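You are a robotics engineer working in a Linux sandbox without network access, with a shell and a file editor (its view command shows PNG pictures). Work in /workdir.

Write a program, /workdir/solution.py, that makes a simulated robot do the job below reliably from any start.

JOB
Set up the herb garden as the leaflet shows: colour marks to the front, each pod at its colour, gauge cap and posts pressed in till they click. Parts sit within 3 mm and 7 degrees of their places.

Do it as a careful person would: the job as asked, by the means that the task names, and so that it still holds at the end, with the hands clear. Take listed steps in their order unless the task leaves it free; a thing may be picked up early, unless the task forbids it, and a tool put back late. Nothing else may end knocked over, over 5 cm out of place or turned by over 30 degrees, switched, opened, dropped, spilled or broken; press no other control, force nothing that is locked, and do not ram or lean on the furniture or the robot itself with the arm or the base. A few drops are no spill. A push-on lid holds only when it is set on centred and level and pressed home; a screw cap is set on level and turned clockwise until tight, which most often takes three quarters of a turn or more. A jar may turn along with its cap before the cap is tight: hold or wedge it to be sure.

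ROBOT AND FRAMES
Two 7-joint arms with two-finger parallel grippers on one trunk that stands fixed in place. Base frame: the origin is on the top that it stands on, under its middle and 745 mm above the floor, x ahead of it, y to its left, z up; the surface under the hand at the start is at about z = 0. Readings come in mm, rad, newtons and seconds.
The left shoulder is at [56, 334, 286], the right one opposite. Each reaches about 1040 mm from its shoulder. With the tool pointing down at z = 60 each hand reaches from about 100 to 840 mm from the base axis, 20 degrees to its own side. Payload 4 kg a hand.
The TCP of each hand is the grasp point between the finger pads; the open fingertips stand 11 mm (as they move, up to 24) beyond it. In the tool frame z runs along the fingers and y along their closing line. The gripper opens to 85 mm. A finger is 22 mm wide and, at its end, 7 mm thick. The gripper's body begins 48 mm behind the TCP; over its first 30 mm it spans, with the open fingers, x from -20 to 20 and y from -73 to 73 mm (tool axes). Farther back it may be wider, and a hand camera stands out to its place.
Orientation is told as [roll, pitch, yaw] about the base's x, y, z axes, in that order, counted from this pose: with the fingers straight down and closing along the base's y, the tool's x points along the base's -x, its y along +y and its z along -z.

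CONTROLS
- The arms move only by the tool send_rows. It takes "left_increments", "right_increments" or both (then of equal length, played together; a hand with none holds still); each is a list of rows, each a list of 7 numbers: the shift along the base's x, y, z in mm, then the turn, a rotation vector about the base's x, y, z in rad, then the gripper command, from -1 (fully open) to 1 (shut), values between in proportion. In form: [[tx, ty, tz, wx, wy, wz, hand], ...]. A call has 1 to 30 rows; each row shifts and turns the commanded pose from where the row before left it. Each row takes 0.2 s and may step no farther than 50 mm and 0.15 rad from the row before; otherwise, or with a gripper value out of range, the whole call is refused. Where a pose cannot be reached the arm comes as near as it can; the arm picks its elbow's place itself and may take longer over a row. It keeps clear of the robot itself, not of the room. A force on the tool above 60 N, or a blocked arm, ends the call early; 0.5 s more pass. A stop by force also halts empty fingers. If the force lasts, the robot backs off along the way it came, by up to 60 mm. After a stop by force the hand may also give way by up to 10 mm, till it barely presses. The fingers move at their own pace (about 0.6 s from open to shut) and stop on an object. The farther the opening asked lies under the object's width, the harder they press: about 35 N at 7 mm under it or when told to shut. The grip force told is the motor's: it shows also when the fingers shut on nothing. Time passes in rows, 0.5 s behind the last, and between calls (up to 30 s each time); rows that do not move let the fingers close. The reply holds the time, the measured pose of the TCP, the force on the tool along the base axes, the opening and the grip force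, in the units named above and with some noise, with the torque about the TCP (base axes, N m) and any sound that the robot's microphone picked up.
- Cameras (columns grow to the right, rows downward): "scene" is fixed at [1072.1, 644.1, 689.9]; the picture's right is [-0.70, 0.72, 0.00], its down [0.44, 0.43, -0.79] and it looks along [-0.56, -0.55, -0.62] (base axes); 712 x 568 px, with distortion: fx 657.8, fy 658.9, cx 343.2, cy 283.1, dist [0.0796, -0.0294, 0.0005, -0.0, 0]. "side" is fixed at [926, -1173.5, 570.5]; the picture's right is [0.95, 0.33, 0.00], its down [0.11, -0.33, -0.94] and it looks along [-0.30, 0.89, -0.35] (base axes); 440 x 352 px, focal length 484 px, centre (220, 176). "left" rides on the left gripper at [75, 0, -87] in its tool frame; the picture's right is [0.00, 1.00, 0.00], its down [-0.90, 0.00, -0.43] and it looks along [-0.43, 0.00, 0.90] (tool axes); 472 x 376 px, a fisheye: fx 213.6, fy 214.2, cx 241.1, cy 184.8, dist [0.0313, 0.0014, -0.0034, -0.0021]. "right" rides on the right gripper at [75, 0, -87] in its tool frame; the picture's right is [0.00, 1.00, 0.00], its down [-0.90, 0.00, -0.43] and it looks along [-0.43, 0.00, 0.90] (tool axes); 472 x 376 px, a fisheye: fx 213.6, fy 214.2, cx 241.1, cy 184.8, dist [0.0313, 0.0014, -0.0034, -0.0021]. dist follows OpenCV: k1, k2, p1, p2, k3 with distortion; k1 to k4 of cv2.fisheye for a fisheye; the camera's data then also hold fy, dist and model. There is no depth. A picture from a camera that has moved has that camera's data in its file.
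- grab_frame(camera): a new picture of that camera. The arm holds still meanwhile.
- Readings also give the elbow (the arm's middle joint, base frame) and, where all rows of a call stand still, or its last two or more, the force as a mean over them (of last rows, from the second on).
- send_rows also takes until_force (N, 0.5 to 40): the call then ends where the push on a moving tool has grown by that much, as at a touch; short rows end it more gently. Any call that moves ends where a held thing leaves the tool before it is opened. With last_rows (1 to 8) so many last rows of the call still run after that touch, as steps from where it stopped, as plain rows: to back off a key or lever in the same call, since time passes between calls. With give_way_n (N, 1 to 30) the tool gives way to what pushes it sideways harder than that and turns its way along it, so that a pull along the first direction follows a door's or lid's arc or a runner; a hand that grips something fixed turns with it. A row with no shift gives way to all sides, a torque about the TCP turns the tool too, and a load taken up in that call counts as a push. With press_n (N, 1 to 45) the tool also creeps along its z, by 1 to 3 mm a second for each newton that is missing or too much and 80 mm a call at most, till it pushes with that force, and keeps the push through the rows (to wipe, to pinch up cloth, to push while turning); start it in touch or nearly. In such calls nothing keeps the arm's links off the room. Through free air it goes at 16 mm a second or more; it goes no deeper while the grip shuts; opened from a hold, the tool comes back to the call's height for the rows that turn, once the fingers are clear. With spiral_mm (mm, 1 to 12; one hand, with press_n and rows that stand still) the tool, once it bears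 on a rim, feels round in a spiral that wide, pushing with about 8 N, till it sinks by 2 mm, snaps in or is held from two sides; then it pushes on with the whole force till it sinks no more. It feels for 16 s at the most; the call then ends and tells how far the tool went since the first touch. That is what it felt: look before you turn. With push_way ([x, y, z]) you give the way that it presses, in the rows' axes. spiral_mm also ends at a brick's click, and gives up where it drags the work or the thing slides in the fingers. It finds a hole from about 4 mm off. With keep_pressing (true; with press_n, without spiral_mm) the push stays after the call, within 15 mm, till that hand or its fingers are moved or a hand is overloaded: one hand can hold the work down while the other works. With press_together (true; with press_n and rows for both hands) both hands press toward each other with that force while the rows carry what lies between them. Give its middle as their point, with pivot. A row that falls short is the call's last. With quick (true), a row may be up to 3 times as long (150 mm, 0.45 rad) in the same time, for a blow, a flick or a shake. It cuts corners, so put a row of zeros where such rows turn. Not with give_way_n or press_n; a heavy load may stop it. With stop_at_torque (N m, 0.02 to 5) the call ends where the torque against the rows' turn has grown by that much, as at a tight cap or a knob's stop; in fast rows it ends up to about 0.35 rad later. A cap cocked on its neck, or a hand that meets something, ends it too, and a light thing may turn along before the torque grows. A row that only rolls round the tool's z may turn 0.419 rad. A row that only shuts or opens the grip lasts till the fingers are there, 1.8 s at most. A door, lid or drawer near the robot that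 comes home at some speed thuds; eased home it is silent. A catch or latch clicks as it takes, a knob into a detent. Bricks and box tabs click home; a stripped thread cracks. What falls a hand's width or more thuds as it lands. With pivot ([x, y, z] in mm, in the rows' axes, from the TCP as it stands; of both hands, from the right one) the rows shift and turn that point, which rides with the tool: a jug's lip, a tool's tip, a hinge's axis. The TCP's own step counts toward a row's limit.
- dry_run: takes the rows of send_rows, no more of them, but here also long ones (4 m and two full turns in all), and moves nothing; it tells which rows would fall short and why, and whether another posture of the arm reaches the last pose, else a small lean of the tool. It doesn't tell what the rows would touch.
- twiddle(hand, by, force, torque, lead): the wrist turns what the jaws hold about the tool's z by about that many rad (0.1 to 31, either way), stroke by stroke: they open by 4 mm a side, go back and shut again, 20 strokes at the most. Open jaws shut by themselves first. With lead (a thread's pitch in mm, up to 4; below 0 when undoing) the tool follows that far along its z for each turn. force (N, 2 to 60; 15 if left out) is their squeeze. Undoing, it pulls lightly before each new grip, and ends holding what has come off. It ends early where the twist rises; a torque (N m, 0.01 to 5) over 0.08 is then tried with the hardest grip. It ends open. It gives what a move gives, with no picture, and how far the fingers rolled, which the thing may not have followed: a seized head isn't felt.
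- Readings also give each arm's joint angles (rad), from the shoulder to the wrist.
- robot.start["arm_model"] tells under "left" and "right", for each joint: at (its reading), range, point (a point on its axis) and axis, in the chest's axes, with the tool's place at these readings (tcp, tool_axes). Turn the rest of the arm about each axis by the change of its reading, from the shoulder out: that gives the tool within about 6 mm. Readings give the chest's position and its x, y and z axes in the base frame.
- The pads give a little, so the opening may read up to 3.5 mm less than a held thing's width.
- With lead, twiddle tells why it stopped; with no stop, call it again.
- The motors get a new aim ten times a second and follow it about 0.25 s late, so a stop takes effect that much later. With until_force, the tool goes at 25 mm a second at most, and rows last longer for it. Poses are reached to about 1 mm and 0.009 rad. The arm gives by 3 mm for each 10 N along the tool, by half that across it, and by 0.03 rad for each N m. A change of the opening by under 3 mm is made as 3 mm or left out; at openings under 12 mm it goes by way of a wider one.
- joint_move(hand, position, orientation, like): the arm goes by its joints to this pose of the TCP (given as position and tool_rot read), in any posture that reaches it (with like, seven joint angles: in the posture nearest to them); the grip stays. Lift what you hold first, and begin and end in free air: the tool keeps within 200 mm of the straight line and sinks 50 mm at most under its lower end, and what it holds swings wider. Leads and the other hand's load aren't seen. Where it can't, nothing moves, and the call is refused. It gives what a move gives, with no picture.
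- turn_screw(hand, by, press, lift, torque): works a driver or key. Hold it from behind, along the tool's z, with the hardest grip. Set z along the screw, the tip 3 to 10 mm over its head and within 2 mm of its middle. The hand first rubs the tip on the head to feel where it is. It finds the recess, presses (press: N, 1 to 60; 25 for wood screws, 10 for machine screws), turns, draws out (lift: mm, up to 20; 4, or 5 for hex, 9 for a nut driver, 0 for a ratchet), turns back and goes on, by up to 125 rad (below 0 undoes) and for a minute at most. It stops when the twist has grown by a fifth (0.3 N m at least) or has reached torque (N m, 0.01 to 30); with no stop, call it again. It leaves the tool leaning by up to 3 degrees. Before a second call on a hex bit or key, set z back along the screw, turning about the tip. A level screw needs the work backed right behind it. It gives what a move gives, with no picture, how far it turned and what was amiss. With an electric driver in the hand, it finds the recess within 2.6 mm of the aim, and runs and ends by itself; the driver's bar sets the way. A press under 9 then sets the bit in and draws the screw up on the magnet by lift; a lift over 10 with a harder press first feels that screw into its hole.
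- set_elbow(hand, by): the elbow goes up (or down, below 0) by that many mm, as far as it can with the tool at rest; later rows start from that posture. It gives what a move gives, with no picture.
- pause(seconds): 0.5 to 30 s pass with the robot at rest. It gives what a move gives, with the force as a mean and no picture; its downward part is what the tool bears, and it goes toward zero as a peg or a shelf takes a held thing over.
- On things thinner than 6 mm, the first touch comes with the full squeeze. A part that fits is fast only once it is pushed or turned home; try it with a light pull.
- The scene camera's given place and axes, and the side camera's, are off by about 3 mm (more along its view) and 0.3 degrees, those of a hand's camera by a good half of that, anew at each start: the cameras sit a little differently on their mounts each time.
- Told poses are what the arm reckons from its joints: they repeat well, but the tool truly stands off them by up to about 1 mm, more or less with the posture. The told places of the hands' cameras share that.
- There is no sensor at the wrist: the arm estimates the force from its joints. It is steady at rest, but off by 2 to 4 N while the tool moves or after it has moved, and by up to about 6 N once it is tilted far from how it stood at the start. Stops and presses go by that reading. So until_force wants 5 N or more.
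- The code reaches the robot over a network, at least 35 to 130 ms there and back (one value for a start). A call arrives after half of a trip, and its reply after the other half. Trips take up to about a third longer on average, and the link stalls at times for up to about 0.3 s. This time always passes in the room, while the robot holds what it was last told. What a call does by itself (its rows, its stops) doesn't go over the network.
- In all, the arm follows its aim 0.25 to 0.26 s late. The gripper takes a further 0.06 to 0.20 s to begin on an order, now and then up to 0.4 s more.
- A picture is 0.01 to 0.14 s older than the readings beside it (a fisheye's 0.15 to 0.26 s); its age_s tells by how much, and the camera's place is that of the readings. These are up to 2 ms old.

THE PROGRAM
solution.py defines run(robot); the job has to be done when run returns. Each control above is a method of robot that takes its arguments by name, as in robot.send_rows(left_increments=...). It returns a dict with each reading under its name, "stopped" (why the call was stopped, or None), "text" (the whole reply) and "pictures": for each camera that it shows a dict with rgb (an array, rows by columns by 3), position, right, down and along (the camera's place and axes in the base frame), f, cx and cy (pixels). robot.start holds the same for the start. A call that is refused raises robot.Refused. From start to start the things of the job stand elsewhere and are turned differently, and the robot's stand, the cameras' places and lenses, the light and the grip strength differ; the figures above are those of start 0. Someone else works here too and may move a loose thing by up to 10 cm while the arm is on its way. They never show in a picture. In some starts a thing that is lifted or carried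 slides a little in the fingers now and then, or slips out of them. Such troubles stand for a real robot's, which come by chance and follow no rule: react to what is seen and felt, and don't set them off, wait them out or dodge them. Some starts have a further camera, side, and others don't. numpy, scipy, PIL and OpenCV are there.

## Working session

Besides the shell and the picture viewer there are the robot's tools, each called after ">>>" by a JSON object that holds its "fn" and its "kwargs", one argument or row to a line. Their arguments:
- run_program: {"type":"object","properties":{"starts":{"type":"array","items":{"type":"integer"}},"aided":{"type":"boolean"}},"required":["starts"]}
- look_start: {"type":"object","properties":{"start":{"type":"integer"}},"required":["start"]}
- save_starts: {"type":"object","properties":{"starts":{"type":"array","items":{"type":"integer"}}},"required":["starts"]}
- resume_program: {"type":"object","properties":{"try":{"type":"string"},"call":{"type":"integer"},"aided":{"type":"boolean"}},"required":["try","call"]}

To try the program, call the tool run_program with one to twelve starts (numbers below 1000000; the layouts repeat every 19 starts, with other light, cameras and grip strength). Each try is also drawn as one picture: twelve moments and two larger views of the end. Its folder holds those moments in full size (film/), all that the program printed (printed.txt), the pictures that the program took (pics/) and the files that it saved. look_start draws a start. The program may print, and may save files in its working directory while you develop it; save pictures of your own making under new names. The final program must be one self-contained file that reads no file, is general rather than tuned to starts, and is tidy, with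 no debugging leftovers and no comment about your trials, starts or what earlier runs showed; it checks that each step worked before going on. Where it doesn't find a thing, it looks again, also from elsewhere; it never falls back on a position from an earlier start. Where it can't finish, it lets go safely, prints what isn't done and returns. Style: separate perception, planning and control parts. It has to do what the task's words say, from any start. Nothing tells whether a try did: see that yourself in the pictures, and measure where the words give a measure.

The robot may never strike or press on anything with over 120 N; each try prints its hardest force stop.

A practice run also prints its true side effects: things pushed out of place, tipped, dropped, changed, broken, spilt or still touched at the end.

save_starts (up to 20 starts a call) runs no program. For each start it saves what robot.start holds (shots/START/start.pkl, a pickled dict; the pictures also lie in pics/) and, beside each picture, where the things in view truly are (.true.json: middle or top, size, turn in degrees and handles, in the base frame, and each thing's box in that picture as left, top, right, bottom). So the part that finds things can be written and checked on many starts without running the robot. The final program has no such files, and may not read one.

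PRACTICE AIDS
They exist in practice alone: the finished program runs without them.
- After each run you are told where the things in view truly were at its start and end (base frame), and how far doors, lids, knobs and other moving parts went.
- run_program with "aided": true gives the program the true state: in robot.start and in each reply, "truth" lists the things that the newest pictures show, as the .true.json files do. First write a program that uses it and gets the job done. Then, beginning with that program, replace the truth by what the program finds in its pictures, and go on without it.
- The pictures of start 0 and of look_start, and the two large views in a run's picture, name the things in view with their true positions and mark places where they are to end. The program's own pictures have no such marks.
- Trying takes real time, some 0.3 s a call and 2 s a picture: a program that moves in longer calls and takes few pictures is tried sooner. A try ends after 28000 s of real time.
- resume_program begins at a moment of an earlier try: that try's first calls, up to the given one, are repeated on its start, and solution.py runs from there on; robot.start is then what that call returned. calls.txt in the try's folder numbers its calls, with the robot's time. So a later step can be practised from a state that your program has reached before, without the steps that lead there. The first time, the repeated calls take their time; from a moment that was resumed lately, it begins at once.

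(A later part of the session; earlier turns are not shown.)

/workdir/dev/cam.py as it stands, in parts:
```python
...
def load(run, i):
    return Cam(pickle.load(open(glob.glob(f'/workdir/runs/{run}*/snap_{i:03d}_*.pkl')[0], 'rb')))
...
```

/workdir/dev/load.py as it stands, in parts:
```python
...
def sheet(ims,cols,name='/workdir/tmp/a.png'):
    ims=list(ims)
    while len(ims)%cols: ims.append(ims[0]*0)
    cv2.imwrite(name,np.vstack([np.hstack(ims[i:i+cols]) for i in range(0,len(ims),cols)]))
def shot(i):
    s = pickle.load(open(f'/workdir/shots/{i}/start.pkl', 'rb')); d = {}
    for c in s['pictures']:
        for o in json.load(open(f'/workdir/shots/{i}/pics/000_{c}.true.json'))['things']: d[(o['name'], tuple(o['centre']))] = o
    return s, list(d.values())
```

View /workdir/tmp/a.png

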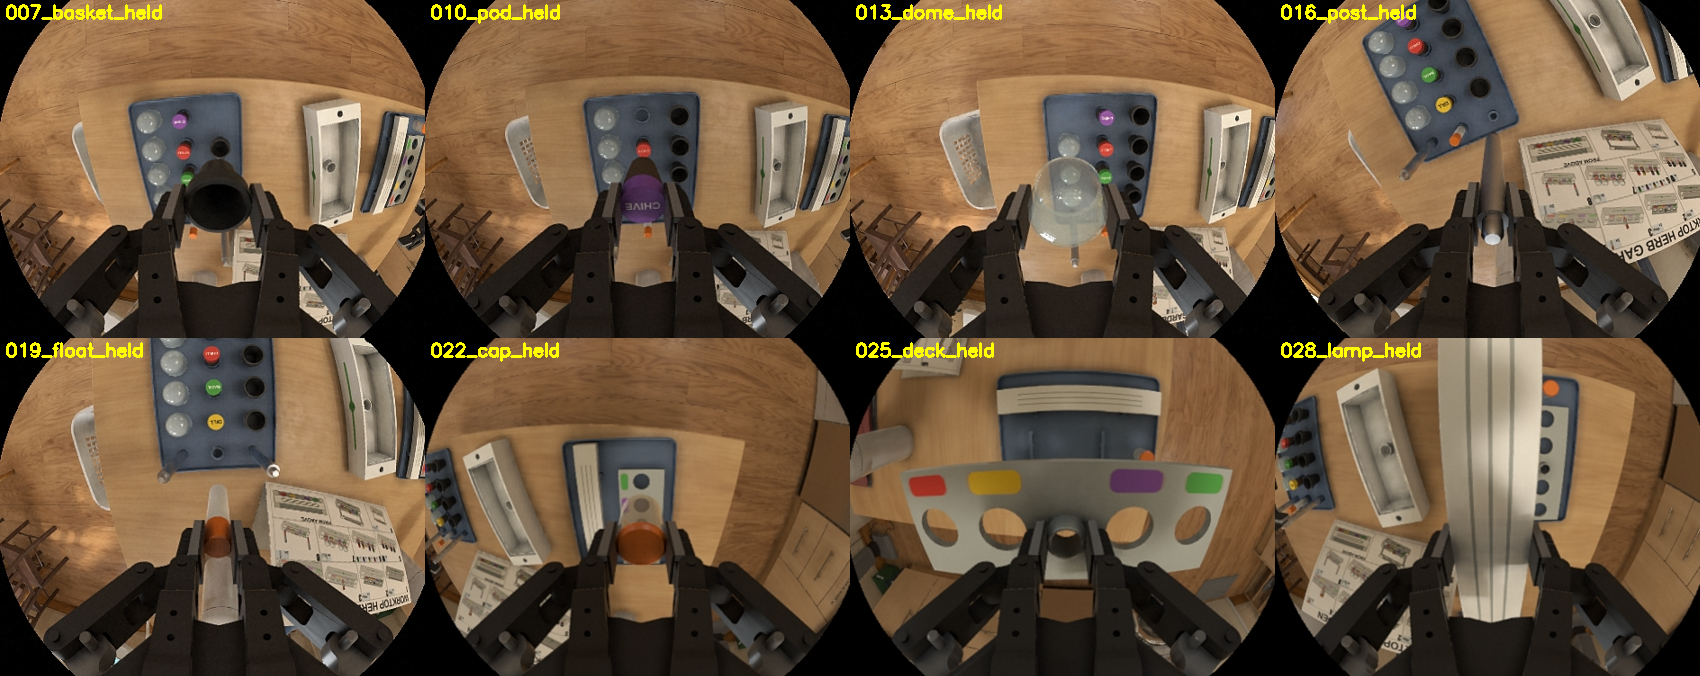

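View /workdir/tmp/b.png

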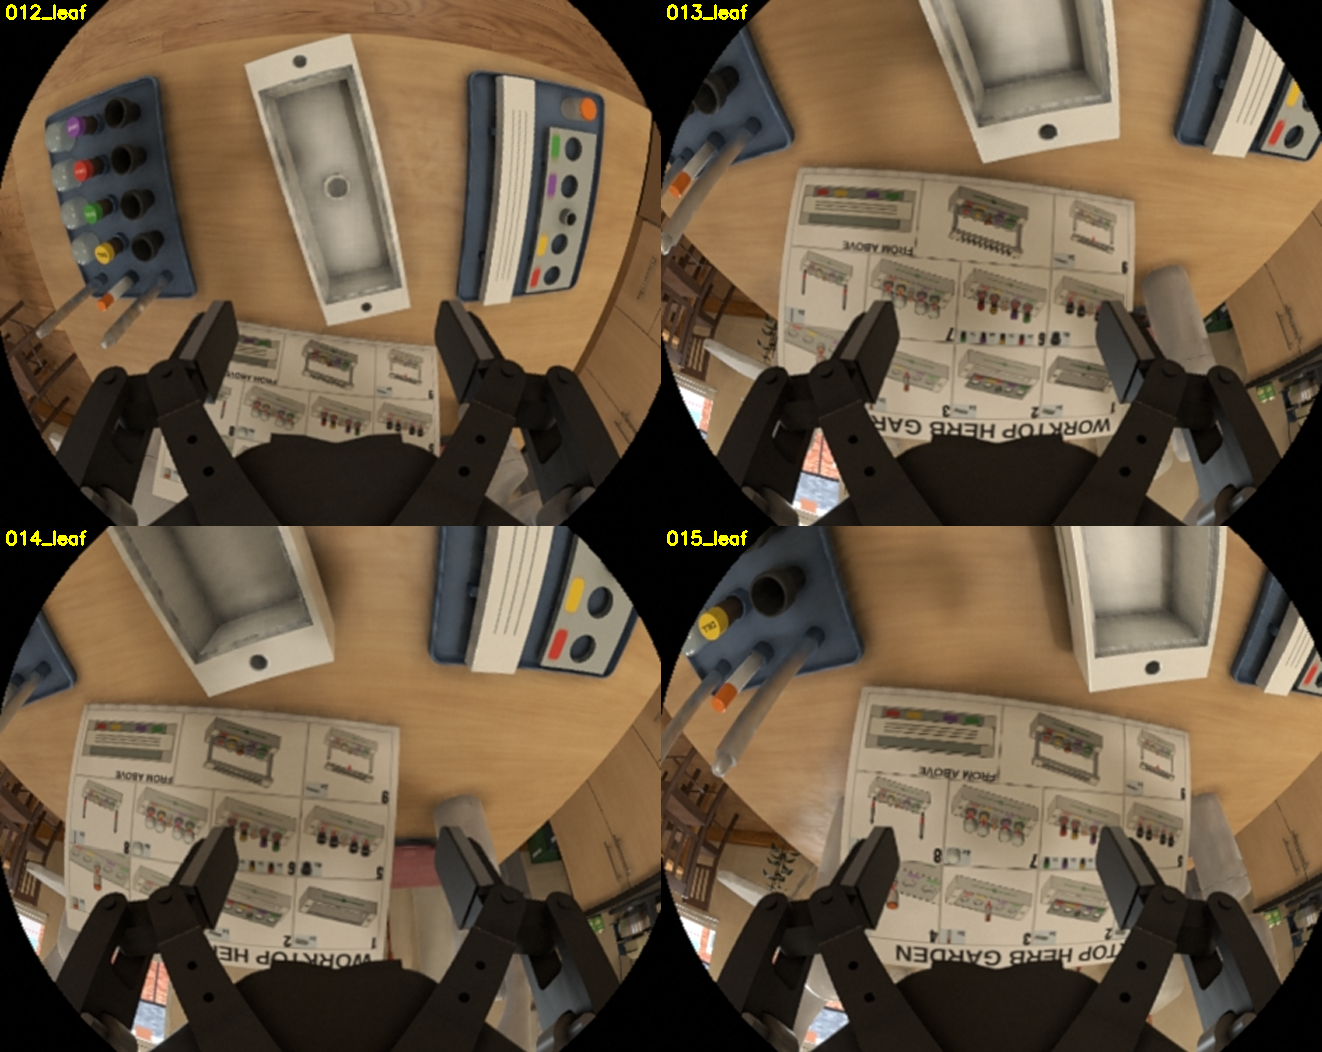

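```bash
cd /workdir; python - <<'E'
exec(open('dev/load.py').read())
s,th=shot(0)
print([k for k in s])
m=s['arm_model']['left']
print(type(m), m if not isinstance(m,dict) else {k:v for k,v in m.items()})
print(s['arm_model']['right'])
p=s['pictures']['left']; print({k:v for k,v in p.items() if k!='rgb'})
print(th[0]); print([t for t in th if 'basil' in t['name']])
for i in range(19):
    s,th=shot(i); print(i,s['left_position'],s['left_tool_rot'][2],s['left_joint angles'][6],s['right_position'],s['right_tool_rot'][2],s['right_joint angles'][6],s['chest position'])
E
cat runs/005_start0/log.txt | cut -c1-260 | tail -32
```

```text
['stopped', 'text', 'time_s', 'left_position', 'left_tool_rot', 'left_wrist_force', 'left_moment', 'left_opening', 'left_grip_force', 'left_joint angles', 'left_elbow', 'right_position', 'right_tool_rot', 'right_wrist_force', 'right_moment', 'right_opening', 'right_grip_force', 'right_joint angles', 'right_elbow', 'chest position', 'chest axes', 'pictures', 'arm_model']
<class 'dict'> {'at': [-0.79587, 0.50719, -1.42349, 1.43309, 0.50231, 1.61897, 2.56232], 'range': [[-3.05433, 3.05433], [-2.19911, 2.19911], [-3.05433, 3.05433], [0.03491, 2.53073], [-3.05433, 3.05433], [-2.04204, 2.04204], [-3.05433, 3.05433]], 'point': [[60.0, 330.0, -128.3], [56.2, 333.8, 0.0], [123.1, 411.2, 183.9], [191.4, 479.6, 370.9], [362.4, 361.0, 384.3], [450.8, 302.9, 389.5], [450.9, 302.7, 222.0]], 'axis': [[0.0, 0.0, -1.0], [-0.7145, 0.6997, 0.0], [0.3398, 0.347, 0.8741], [0.5001, 0.7205, -0.4804], [0.8356, -0.5471, 0.0494], [0.5478, 0.8366, 0.0006], [0.0013, -0.0002, -1.0]], 'slides': [False, False, False, False, False, False, False], 'tcp': [451.1, 302.7, 80.0], 'tool_axes': [[-1.0, 0.0004, -0.0013], [0.0004, 1.0, -0.0002], [0.0013, -0.0002, -1.0]]}
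{'at': [0.42813, 0.40963, -0.26128, 1.17129, 0.10175, 1.57115, 2.47104], 'range': [[-3.05433, 3.05433], [-2.19911, 2.19911], [-3.05433, 3.05433], [0.03491, 2.53073], [-3.05433, 3.05433], [-2.04204, 2.04204], [-3.05433, 3.05433]], 'point': [[60.0, -330.0, -128.3], [62.2, -334.9, 0.0], [141.1, -305.9, 193.0], [213.4, -266.1, 386.6], [373.0, -132.0, 387.8], [456.1, -66.2, 388.0], [456.1, -65.7, 220.6]], 'axis': [[0.0, 0.0, 1.0], [-0.4152, 0.9097, 0.0], [-0.3623, -0.1654, -0.9173], [-0.6167, 0.7804, 0.1029], [-0.7847, -0.6198, -0.0023], [-0.6198, 0.7847, 0.0013], [-0.0008, -0.0022, 1.0]], 'slides': [False, False, False, False, False, False, False], 'tcp': [456.2, -65.3, 78.5], 'tool_axes': [[-1.0, 0.0021, -0.0008], [0.0021, 1.0, 0.0022], [0.0008, 0.0022, -1.0]]}
{'position': array([376. , 302.8, 452.9]), 'right': array([ 0.,  1., -0.]), 'down': array([ 0.9 , -0.  ,  0.43]), 'along': array([ 0.43, -0.  , -0.9 ]), 'f': 213.6, 'cx': 241.1, 'cy': 184.8, 'fy': 214.2, 'dist': array([ 0.03,  0.  , -0.  , -0.  ]), 'model': 'fisheye', 'age_s': 0.168}
{'name': 'herb garden tank', 'centre': [532.0, -9.0, 35.0], 'size': [330.0, 112.0, 70.0], 'yaw': -165.0, 'tilt': 0, 'foot_top_z': [0.0, 70.0], 'box': [159, 184, 284, 225]}
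[{'name': 'basil pod', 'centre': [519.0, 346.0, 31.0], 'size': [29.0, 29.0, 54.0], 'yaw': 93.0, 'tilt': 0, 'foot_top_z': [4.0, 58.0], 'box': [248, 156, 256, 170]}]
0 [451.2, 302.7, 365.8] 0.0 2.562 [456.1, -65.2, 364.4] -0.002 2.471 [0.1, -0.0, 286.0]
1 [454.6, 297.7, 346.8] 0.0 2.658 [443.2, -123.5, 325.1] 0.0 2.429 [-0.1, -0.3, 285.7]
2 [404.2, 219.3, 317.5] 0.0 2.749 [424.9, -175.6, 367.2] 0.0 2.517 [-0.1, 0.1, 285.7]
3 [357.4, 288.9, 364.8] 0.0 2.248 [453.2, -77.8, 320.2] 0.0 2.461 [0.1, 0.1, 285.7]
4 [499.6, 361.6, 280.8] -0.006 -2.573 [366.6, -85.1, 359.8] -0.002 2.414 [-0.1, 0.1, 285.8]
5 [510.1, 364.3, 300.9] 0.0 -2.728 [454.5, -69.8, 271.7] 0.0 2.403 [-0.1, 0.0, 286.0]
6 [448.2, 308.2, 343.9] 0.0 2.655 [454.0, -75.1, 344.9] 0.0 2.473 [-0.0, -0.2, 285.9]
7 [480.6, 473.7, 331.3] 0.0 -2.632 [374.8, -28.9, 282.5] 0.0 2.361 [-0.0, 0.1, 285.7]
8 [434.8, 324.1, 320.7] 0.001 2.873 [457.5, -46.3, 361.8] 0.0 2.449 [0.2, -0.1, 285.8]
9 [422.8, 462.9, 272.5] 0.0 -2.588 [376.2, -5.1, 372.7] 0.002 2.339 [-0.1, -0.2, 285.7]
10 [501.3, 355.9, 322.3] 0.0 -2.676 [456.0, -55.3, 279.1] 0.002 2.466 [0.1, -0.0, 285.7]
11 [391.9, 240.5, 355.9] 0.0 2.82 [455.5, -55.2, 280.2] 0.0 2.447 [0.1, 0.1, 285.6]
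12 [464.7, 282.6, 367.3] 0.001 2.648 [372.0, -57.4, 317.4] 0.0 2.379 [0.1, 0.1, 285.8]
13 [432.6, 155.3, 339.2] 0.0 2.508 [427.6, -169.2, 329.1] -0.002 2.505 [-0.2, -0.0, 285.8]
14 [449.4, 305.4, 293.0] 0.0 2.391 [439.9, -136.9, 342.0] 0.0 2.466 [-0.1, 0.1, 285.9]
15 [391.1, 241.5, 335.8] 0.0 2.197 [365.2, -91.3, 360.2] 0.0 2.412 [-0.2, 0.2, 285.7]
16 [455.6, -66.0, 374.5] 0.002 2.358 [499.7, -571.8, 280.5] -0.002 -2.367 [0.0, -0.1, 285.7]
17 [463.4, 284.8, 374.2] 0.002 2.644 [371.5, -57.8, 328.4] 0.0 2.374 [-0.0, -0.0, 285.9]
18 [466.7, 278.1, 350.4] 0.0 2.581 [364.8, -91.9, 368.6] 0.0 2.428 [0.1, -0.0, 285.8]
 down [ 0.  -0.1 16.4] [ 1. -4. -1.] [0.7, 0.1, -0.1] 33.4
 down [-0.9 -0.3 24.1] [ 1. -4. -1.] [0.5, 0.2, 0.8] 34.5
 down [-0.1 -0.6 32.2] [ 1. -4. -1.] [-0.1, 0.8, 0.9] 35.2
 down [-0.3 -0.7 40.4] [ 1. -4. -1.] [0.3, -1.1, 0.1] 36.0
{'stopped': None, 'text': 'right hand would fall short: row 1 (row 1: joint 4 at its end (1 is at the shoulder); short by 114.0 mm and 0.0 rad; no clear posture reaches the last pose from here)', 'right hand would fall short': 'row 1 (row 1: joint 4 at its end
{'stopped': None, 'text': 'every row is in reach', 'every row is in reach': ''}
touch [-0.6 -0.8 81.8] [-7. -1. -1.] [0.3, -0.7, 1.1] 39.0
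stopped in row 6 (right hand): the force on the tool changed by as much as was asked; the commanded pose now lies on the row's line, as far along as the tool got ["right joints allow a turn about the tool's z of", 'stopped in row 6 (right hand)']
 still [-0.5 -1.  81.8] [-7. -1. -1.] [0.2, -0.8, 0.9] 40.0
time_s: 40.0
left_position: [451.2, 302.7, 365.7]
left_tool_rot: [0.0, -0.002, 0.0]
left_wrist_force: [0.1, -0.1, 0.1]
left_mean force: [0.12, -0.11, 0.09]
left_moment: [0.02, 0.03, 0.0]
left_opening: 85.2
left_grip_force: 0.1
left_joint angles: [-0.796, 0.508, -1.424, 1.433, 0.503, 1.62, 2.562]
left_elbow: [191.0, 480.0, 657.0]
right_position: [500.5, -299.0, 48.2]
right_tool_rot: [-0.007, 0.0, -2.999]
right_wrist_force: [0.2, -0.8, 0.9]
right_mean force: [0.28, -0.82, 0.98]
right_moment: [0.03, -0.15, 0.09]
right_opening: 85.2
right_grip_force: 0.1
right_joint angles: [0.293, 0.686, 0.339, 1.869, -0.367, 0.649, 0.415]
right_elbow: [318.0, -258.1, 610.0]
right joints allow a turn about the tool's z of: [4.189, -4.014]
chest position: [0.1, -0.0, 286.0]
chest axes: [[1.0, 0.0, 0.0], [0.0, 1.0, 0.0], [0.0, 0.0, 1.0]]
 up20 [-0.7 -0.8 61.5] [-6. -1. -2.] [1.1, -1.1, 1.0] 40.8
```

```bash
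cd /workdir; head -38 runs/005_start0/log.txt | cut -c1-120; python - <<'E'
exec(open('dev/load.py').read())
ims=[]
for i in (16,13,7,2):
    s,th=shot(i); ims.append(cv2.resize(s['pictures']['scene']['rgb'][...,::-1],(712,568)))
sheet(ims,2)
E
```

```text
move [ 0.5 -0.3  0.8] [ 2. -2.  5.] [1.0, -0.3, -0.1] 3.0
 still [ 0.6 -0.2  0.5] [ 2. -0.  1.] [0.7, -0.3, 0.0] 3.8
 fix [-0.4  0.6  0.5] [ 2. -0.  1.] [-0.1, -0.3, 0.5] 4.6
 fix [ 0.4 -0.3 -0.4] [ 2. -0.  1.] [0.5, -1.1, 1.1] 5.4
 fix [-0.5  0.5 -0.7] [ 2. -0.  1.] [-0.7, -1.6, 0.7] 6.2
 fix [0.6 0.  0.6] [-7. -2. -6.] [0.1, 0.4, -0.3] 7.0
move [-1.2 -0.6 -0.6] [ 3. -1.  3.] [0.5, -0.5, 0.8] 9.0
 still [-0.7 -0.1 -0.3] [2. 0. 1.] [0.8, -0.8, 1.1] 9.8
 fix [ 0.4 -0.3 -0.4] [2. 0. 1.] [1.8, -1.2, 1.0] 10.6
 fix [ 0.   0.1 -0.1] [2. 0. 1.] [1.7, -0.3, 0.4] 11.4
 fix [-0.1  0.3 -0.1] [-7. -2.  1.] [0.6, -0.6, 0.5] 12.2
 fix [ 0.1 -0.1  0.7] [ 1.  4. -1.] [1.1, -0.9, 0.5] 13.0
move [ 0.2 -0.1  0. ] [-2. -2.  0.] [-0.8, 1.3, 0.7] 15.1
 still [ 0.2 -0.1  0. ] [ 1. -4. -2.] [-0.6, 0.9, 0.7] 15.9
 fix [ 0.2 -0.1  0. ] [ 1. -4. -2.] [-0.6, 0.9, 0.7] 16.7
 fix [ 0.4 -0.2  0.1] [ 1.  9. -1.] [-0.1, 0.2, 0.2] 17.5
 fix [-0.3  0.7 -0.1] [ 0. -3. -1.] [0.5, -0.4, 0.8] 18.3
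 fix [-0.4 -1.   0.1] [ 0. -3. -1.] [0.7, 0.2, 0.4] 19.1
 creep [-0.4 -0.9  0.1] [ 0. -3. -1.] [0.7, 0.1, 0.4] 19.9
 creep [-0.4 -0.9  0.1] [ 0. -3. -1.] [0.7, 0.2, 0.5] 20.7
 creep [-1.1 -0.1  0. ] [ 0. -3. -1.] [0.1, 0.4, -0.1] 21.5
 creep [-1.  -0.1  0. ] [ 0. -3. -1.] [0.1, 0.4, -0.1] 22.3
 creep [-1.9 -1.2  0. ] [ 0. -3. -1.] [0.0, -0.2, -0.4] 23.1
 creep [-1.9 -1.1  0.2] [  0.  -3. -10.] [0.5, 1.0, -0.2] 23.9
 creep [-1.9 -1.2  0.1] [  0.  -3. -10.] [0.5, 1.1, -0.2] 24.7
 creep [-2.7  0.2 -0.1] [  0.  -3. -10.] [-0.4, 1.3, -0.8] 25.5
 back [-2.7  0.1  0. ] [  0.  -3. -10.] [-0.4, 1.2, -0.8] 26.3
 back [-1.9 -0.9  0.1] [  0.  -3. -10.] [0.6, 0.1, 0.6] 27.1
 back [-2.  -0.8  0. ] [  0.  -3. -10.] [0.6, 0.1, 0.6] 27.9
 back [-2.  -0.8  0.1] [  0.  -3. -10.] [0.6, 0.1, 0.5] 28.6
 back [-1.1 -0.5  0.4] [ 1. -4. -1.] [0.5, -0.5, -0.1] 29.4
 back [-1.2 -0.3  0.1] [ 1. -4. -1.] [1.4, -0.9, 0.1] 30.2
 back [-0.4 -0.7  0.1] [ 1. -4. -1.] [1.0, 0.3, -0.5] 31.0
 back [-0.5 -0.6  0. ] [ 1. -4. -1.] [0.9, 0.4, -0.4] 31.9
 down [-0.1 -0.4  8.5] [ 1. -4.  1.] [0.8, 0.7, -0.3] 32.6
 down [ 0.  -0.1 16.4] [ 1. -4. -1.] [0.7, 0.1, -0.1] 33.4
 down [-0.9 -0.3 24.1] [ 1. -4. -1.] [0.5, 0.2, 0.8] 34.5
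 down [-0.1 -0.6 32.2] [ 1. -4. -1.] [-0.1, 0.8, 0.9] 35.2
```

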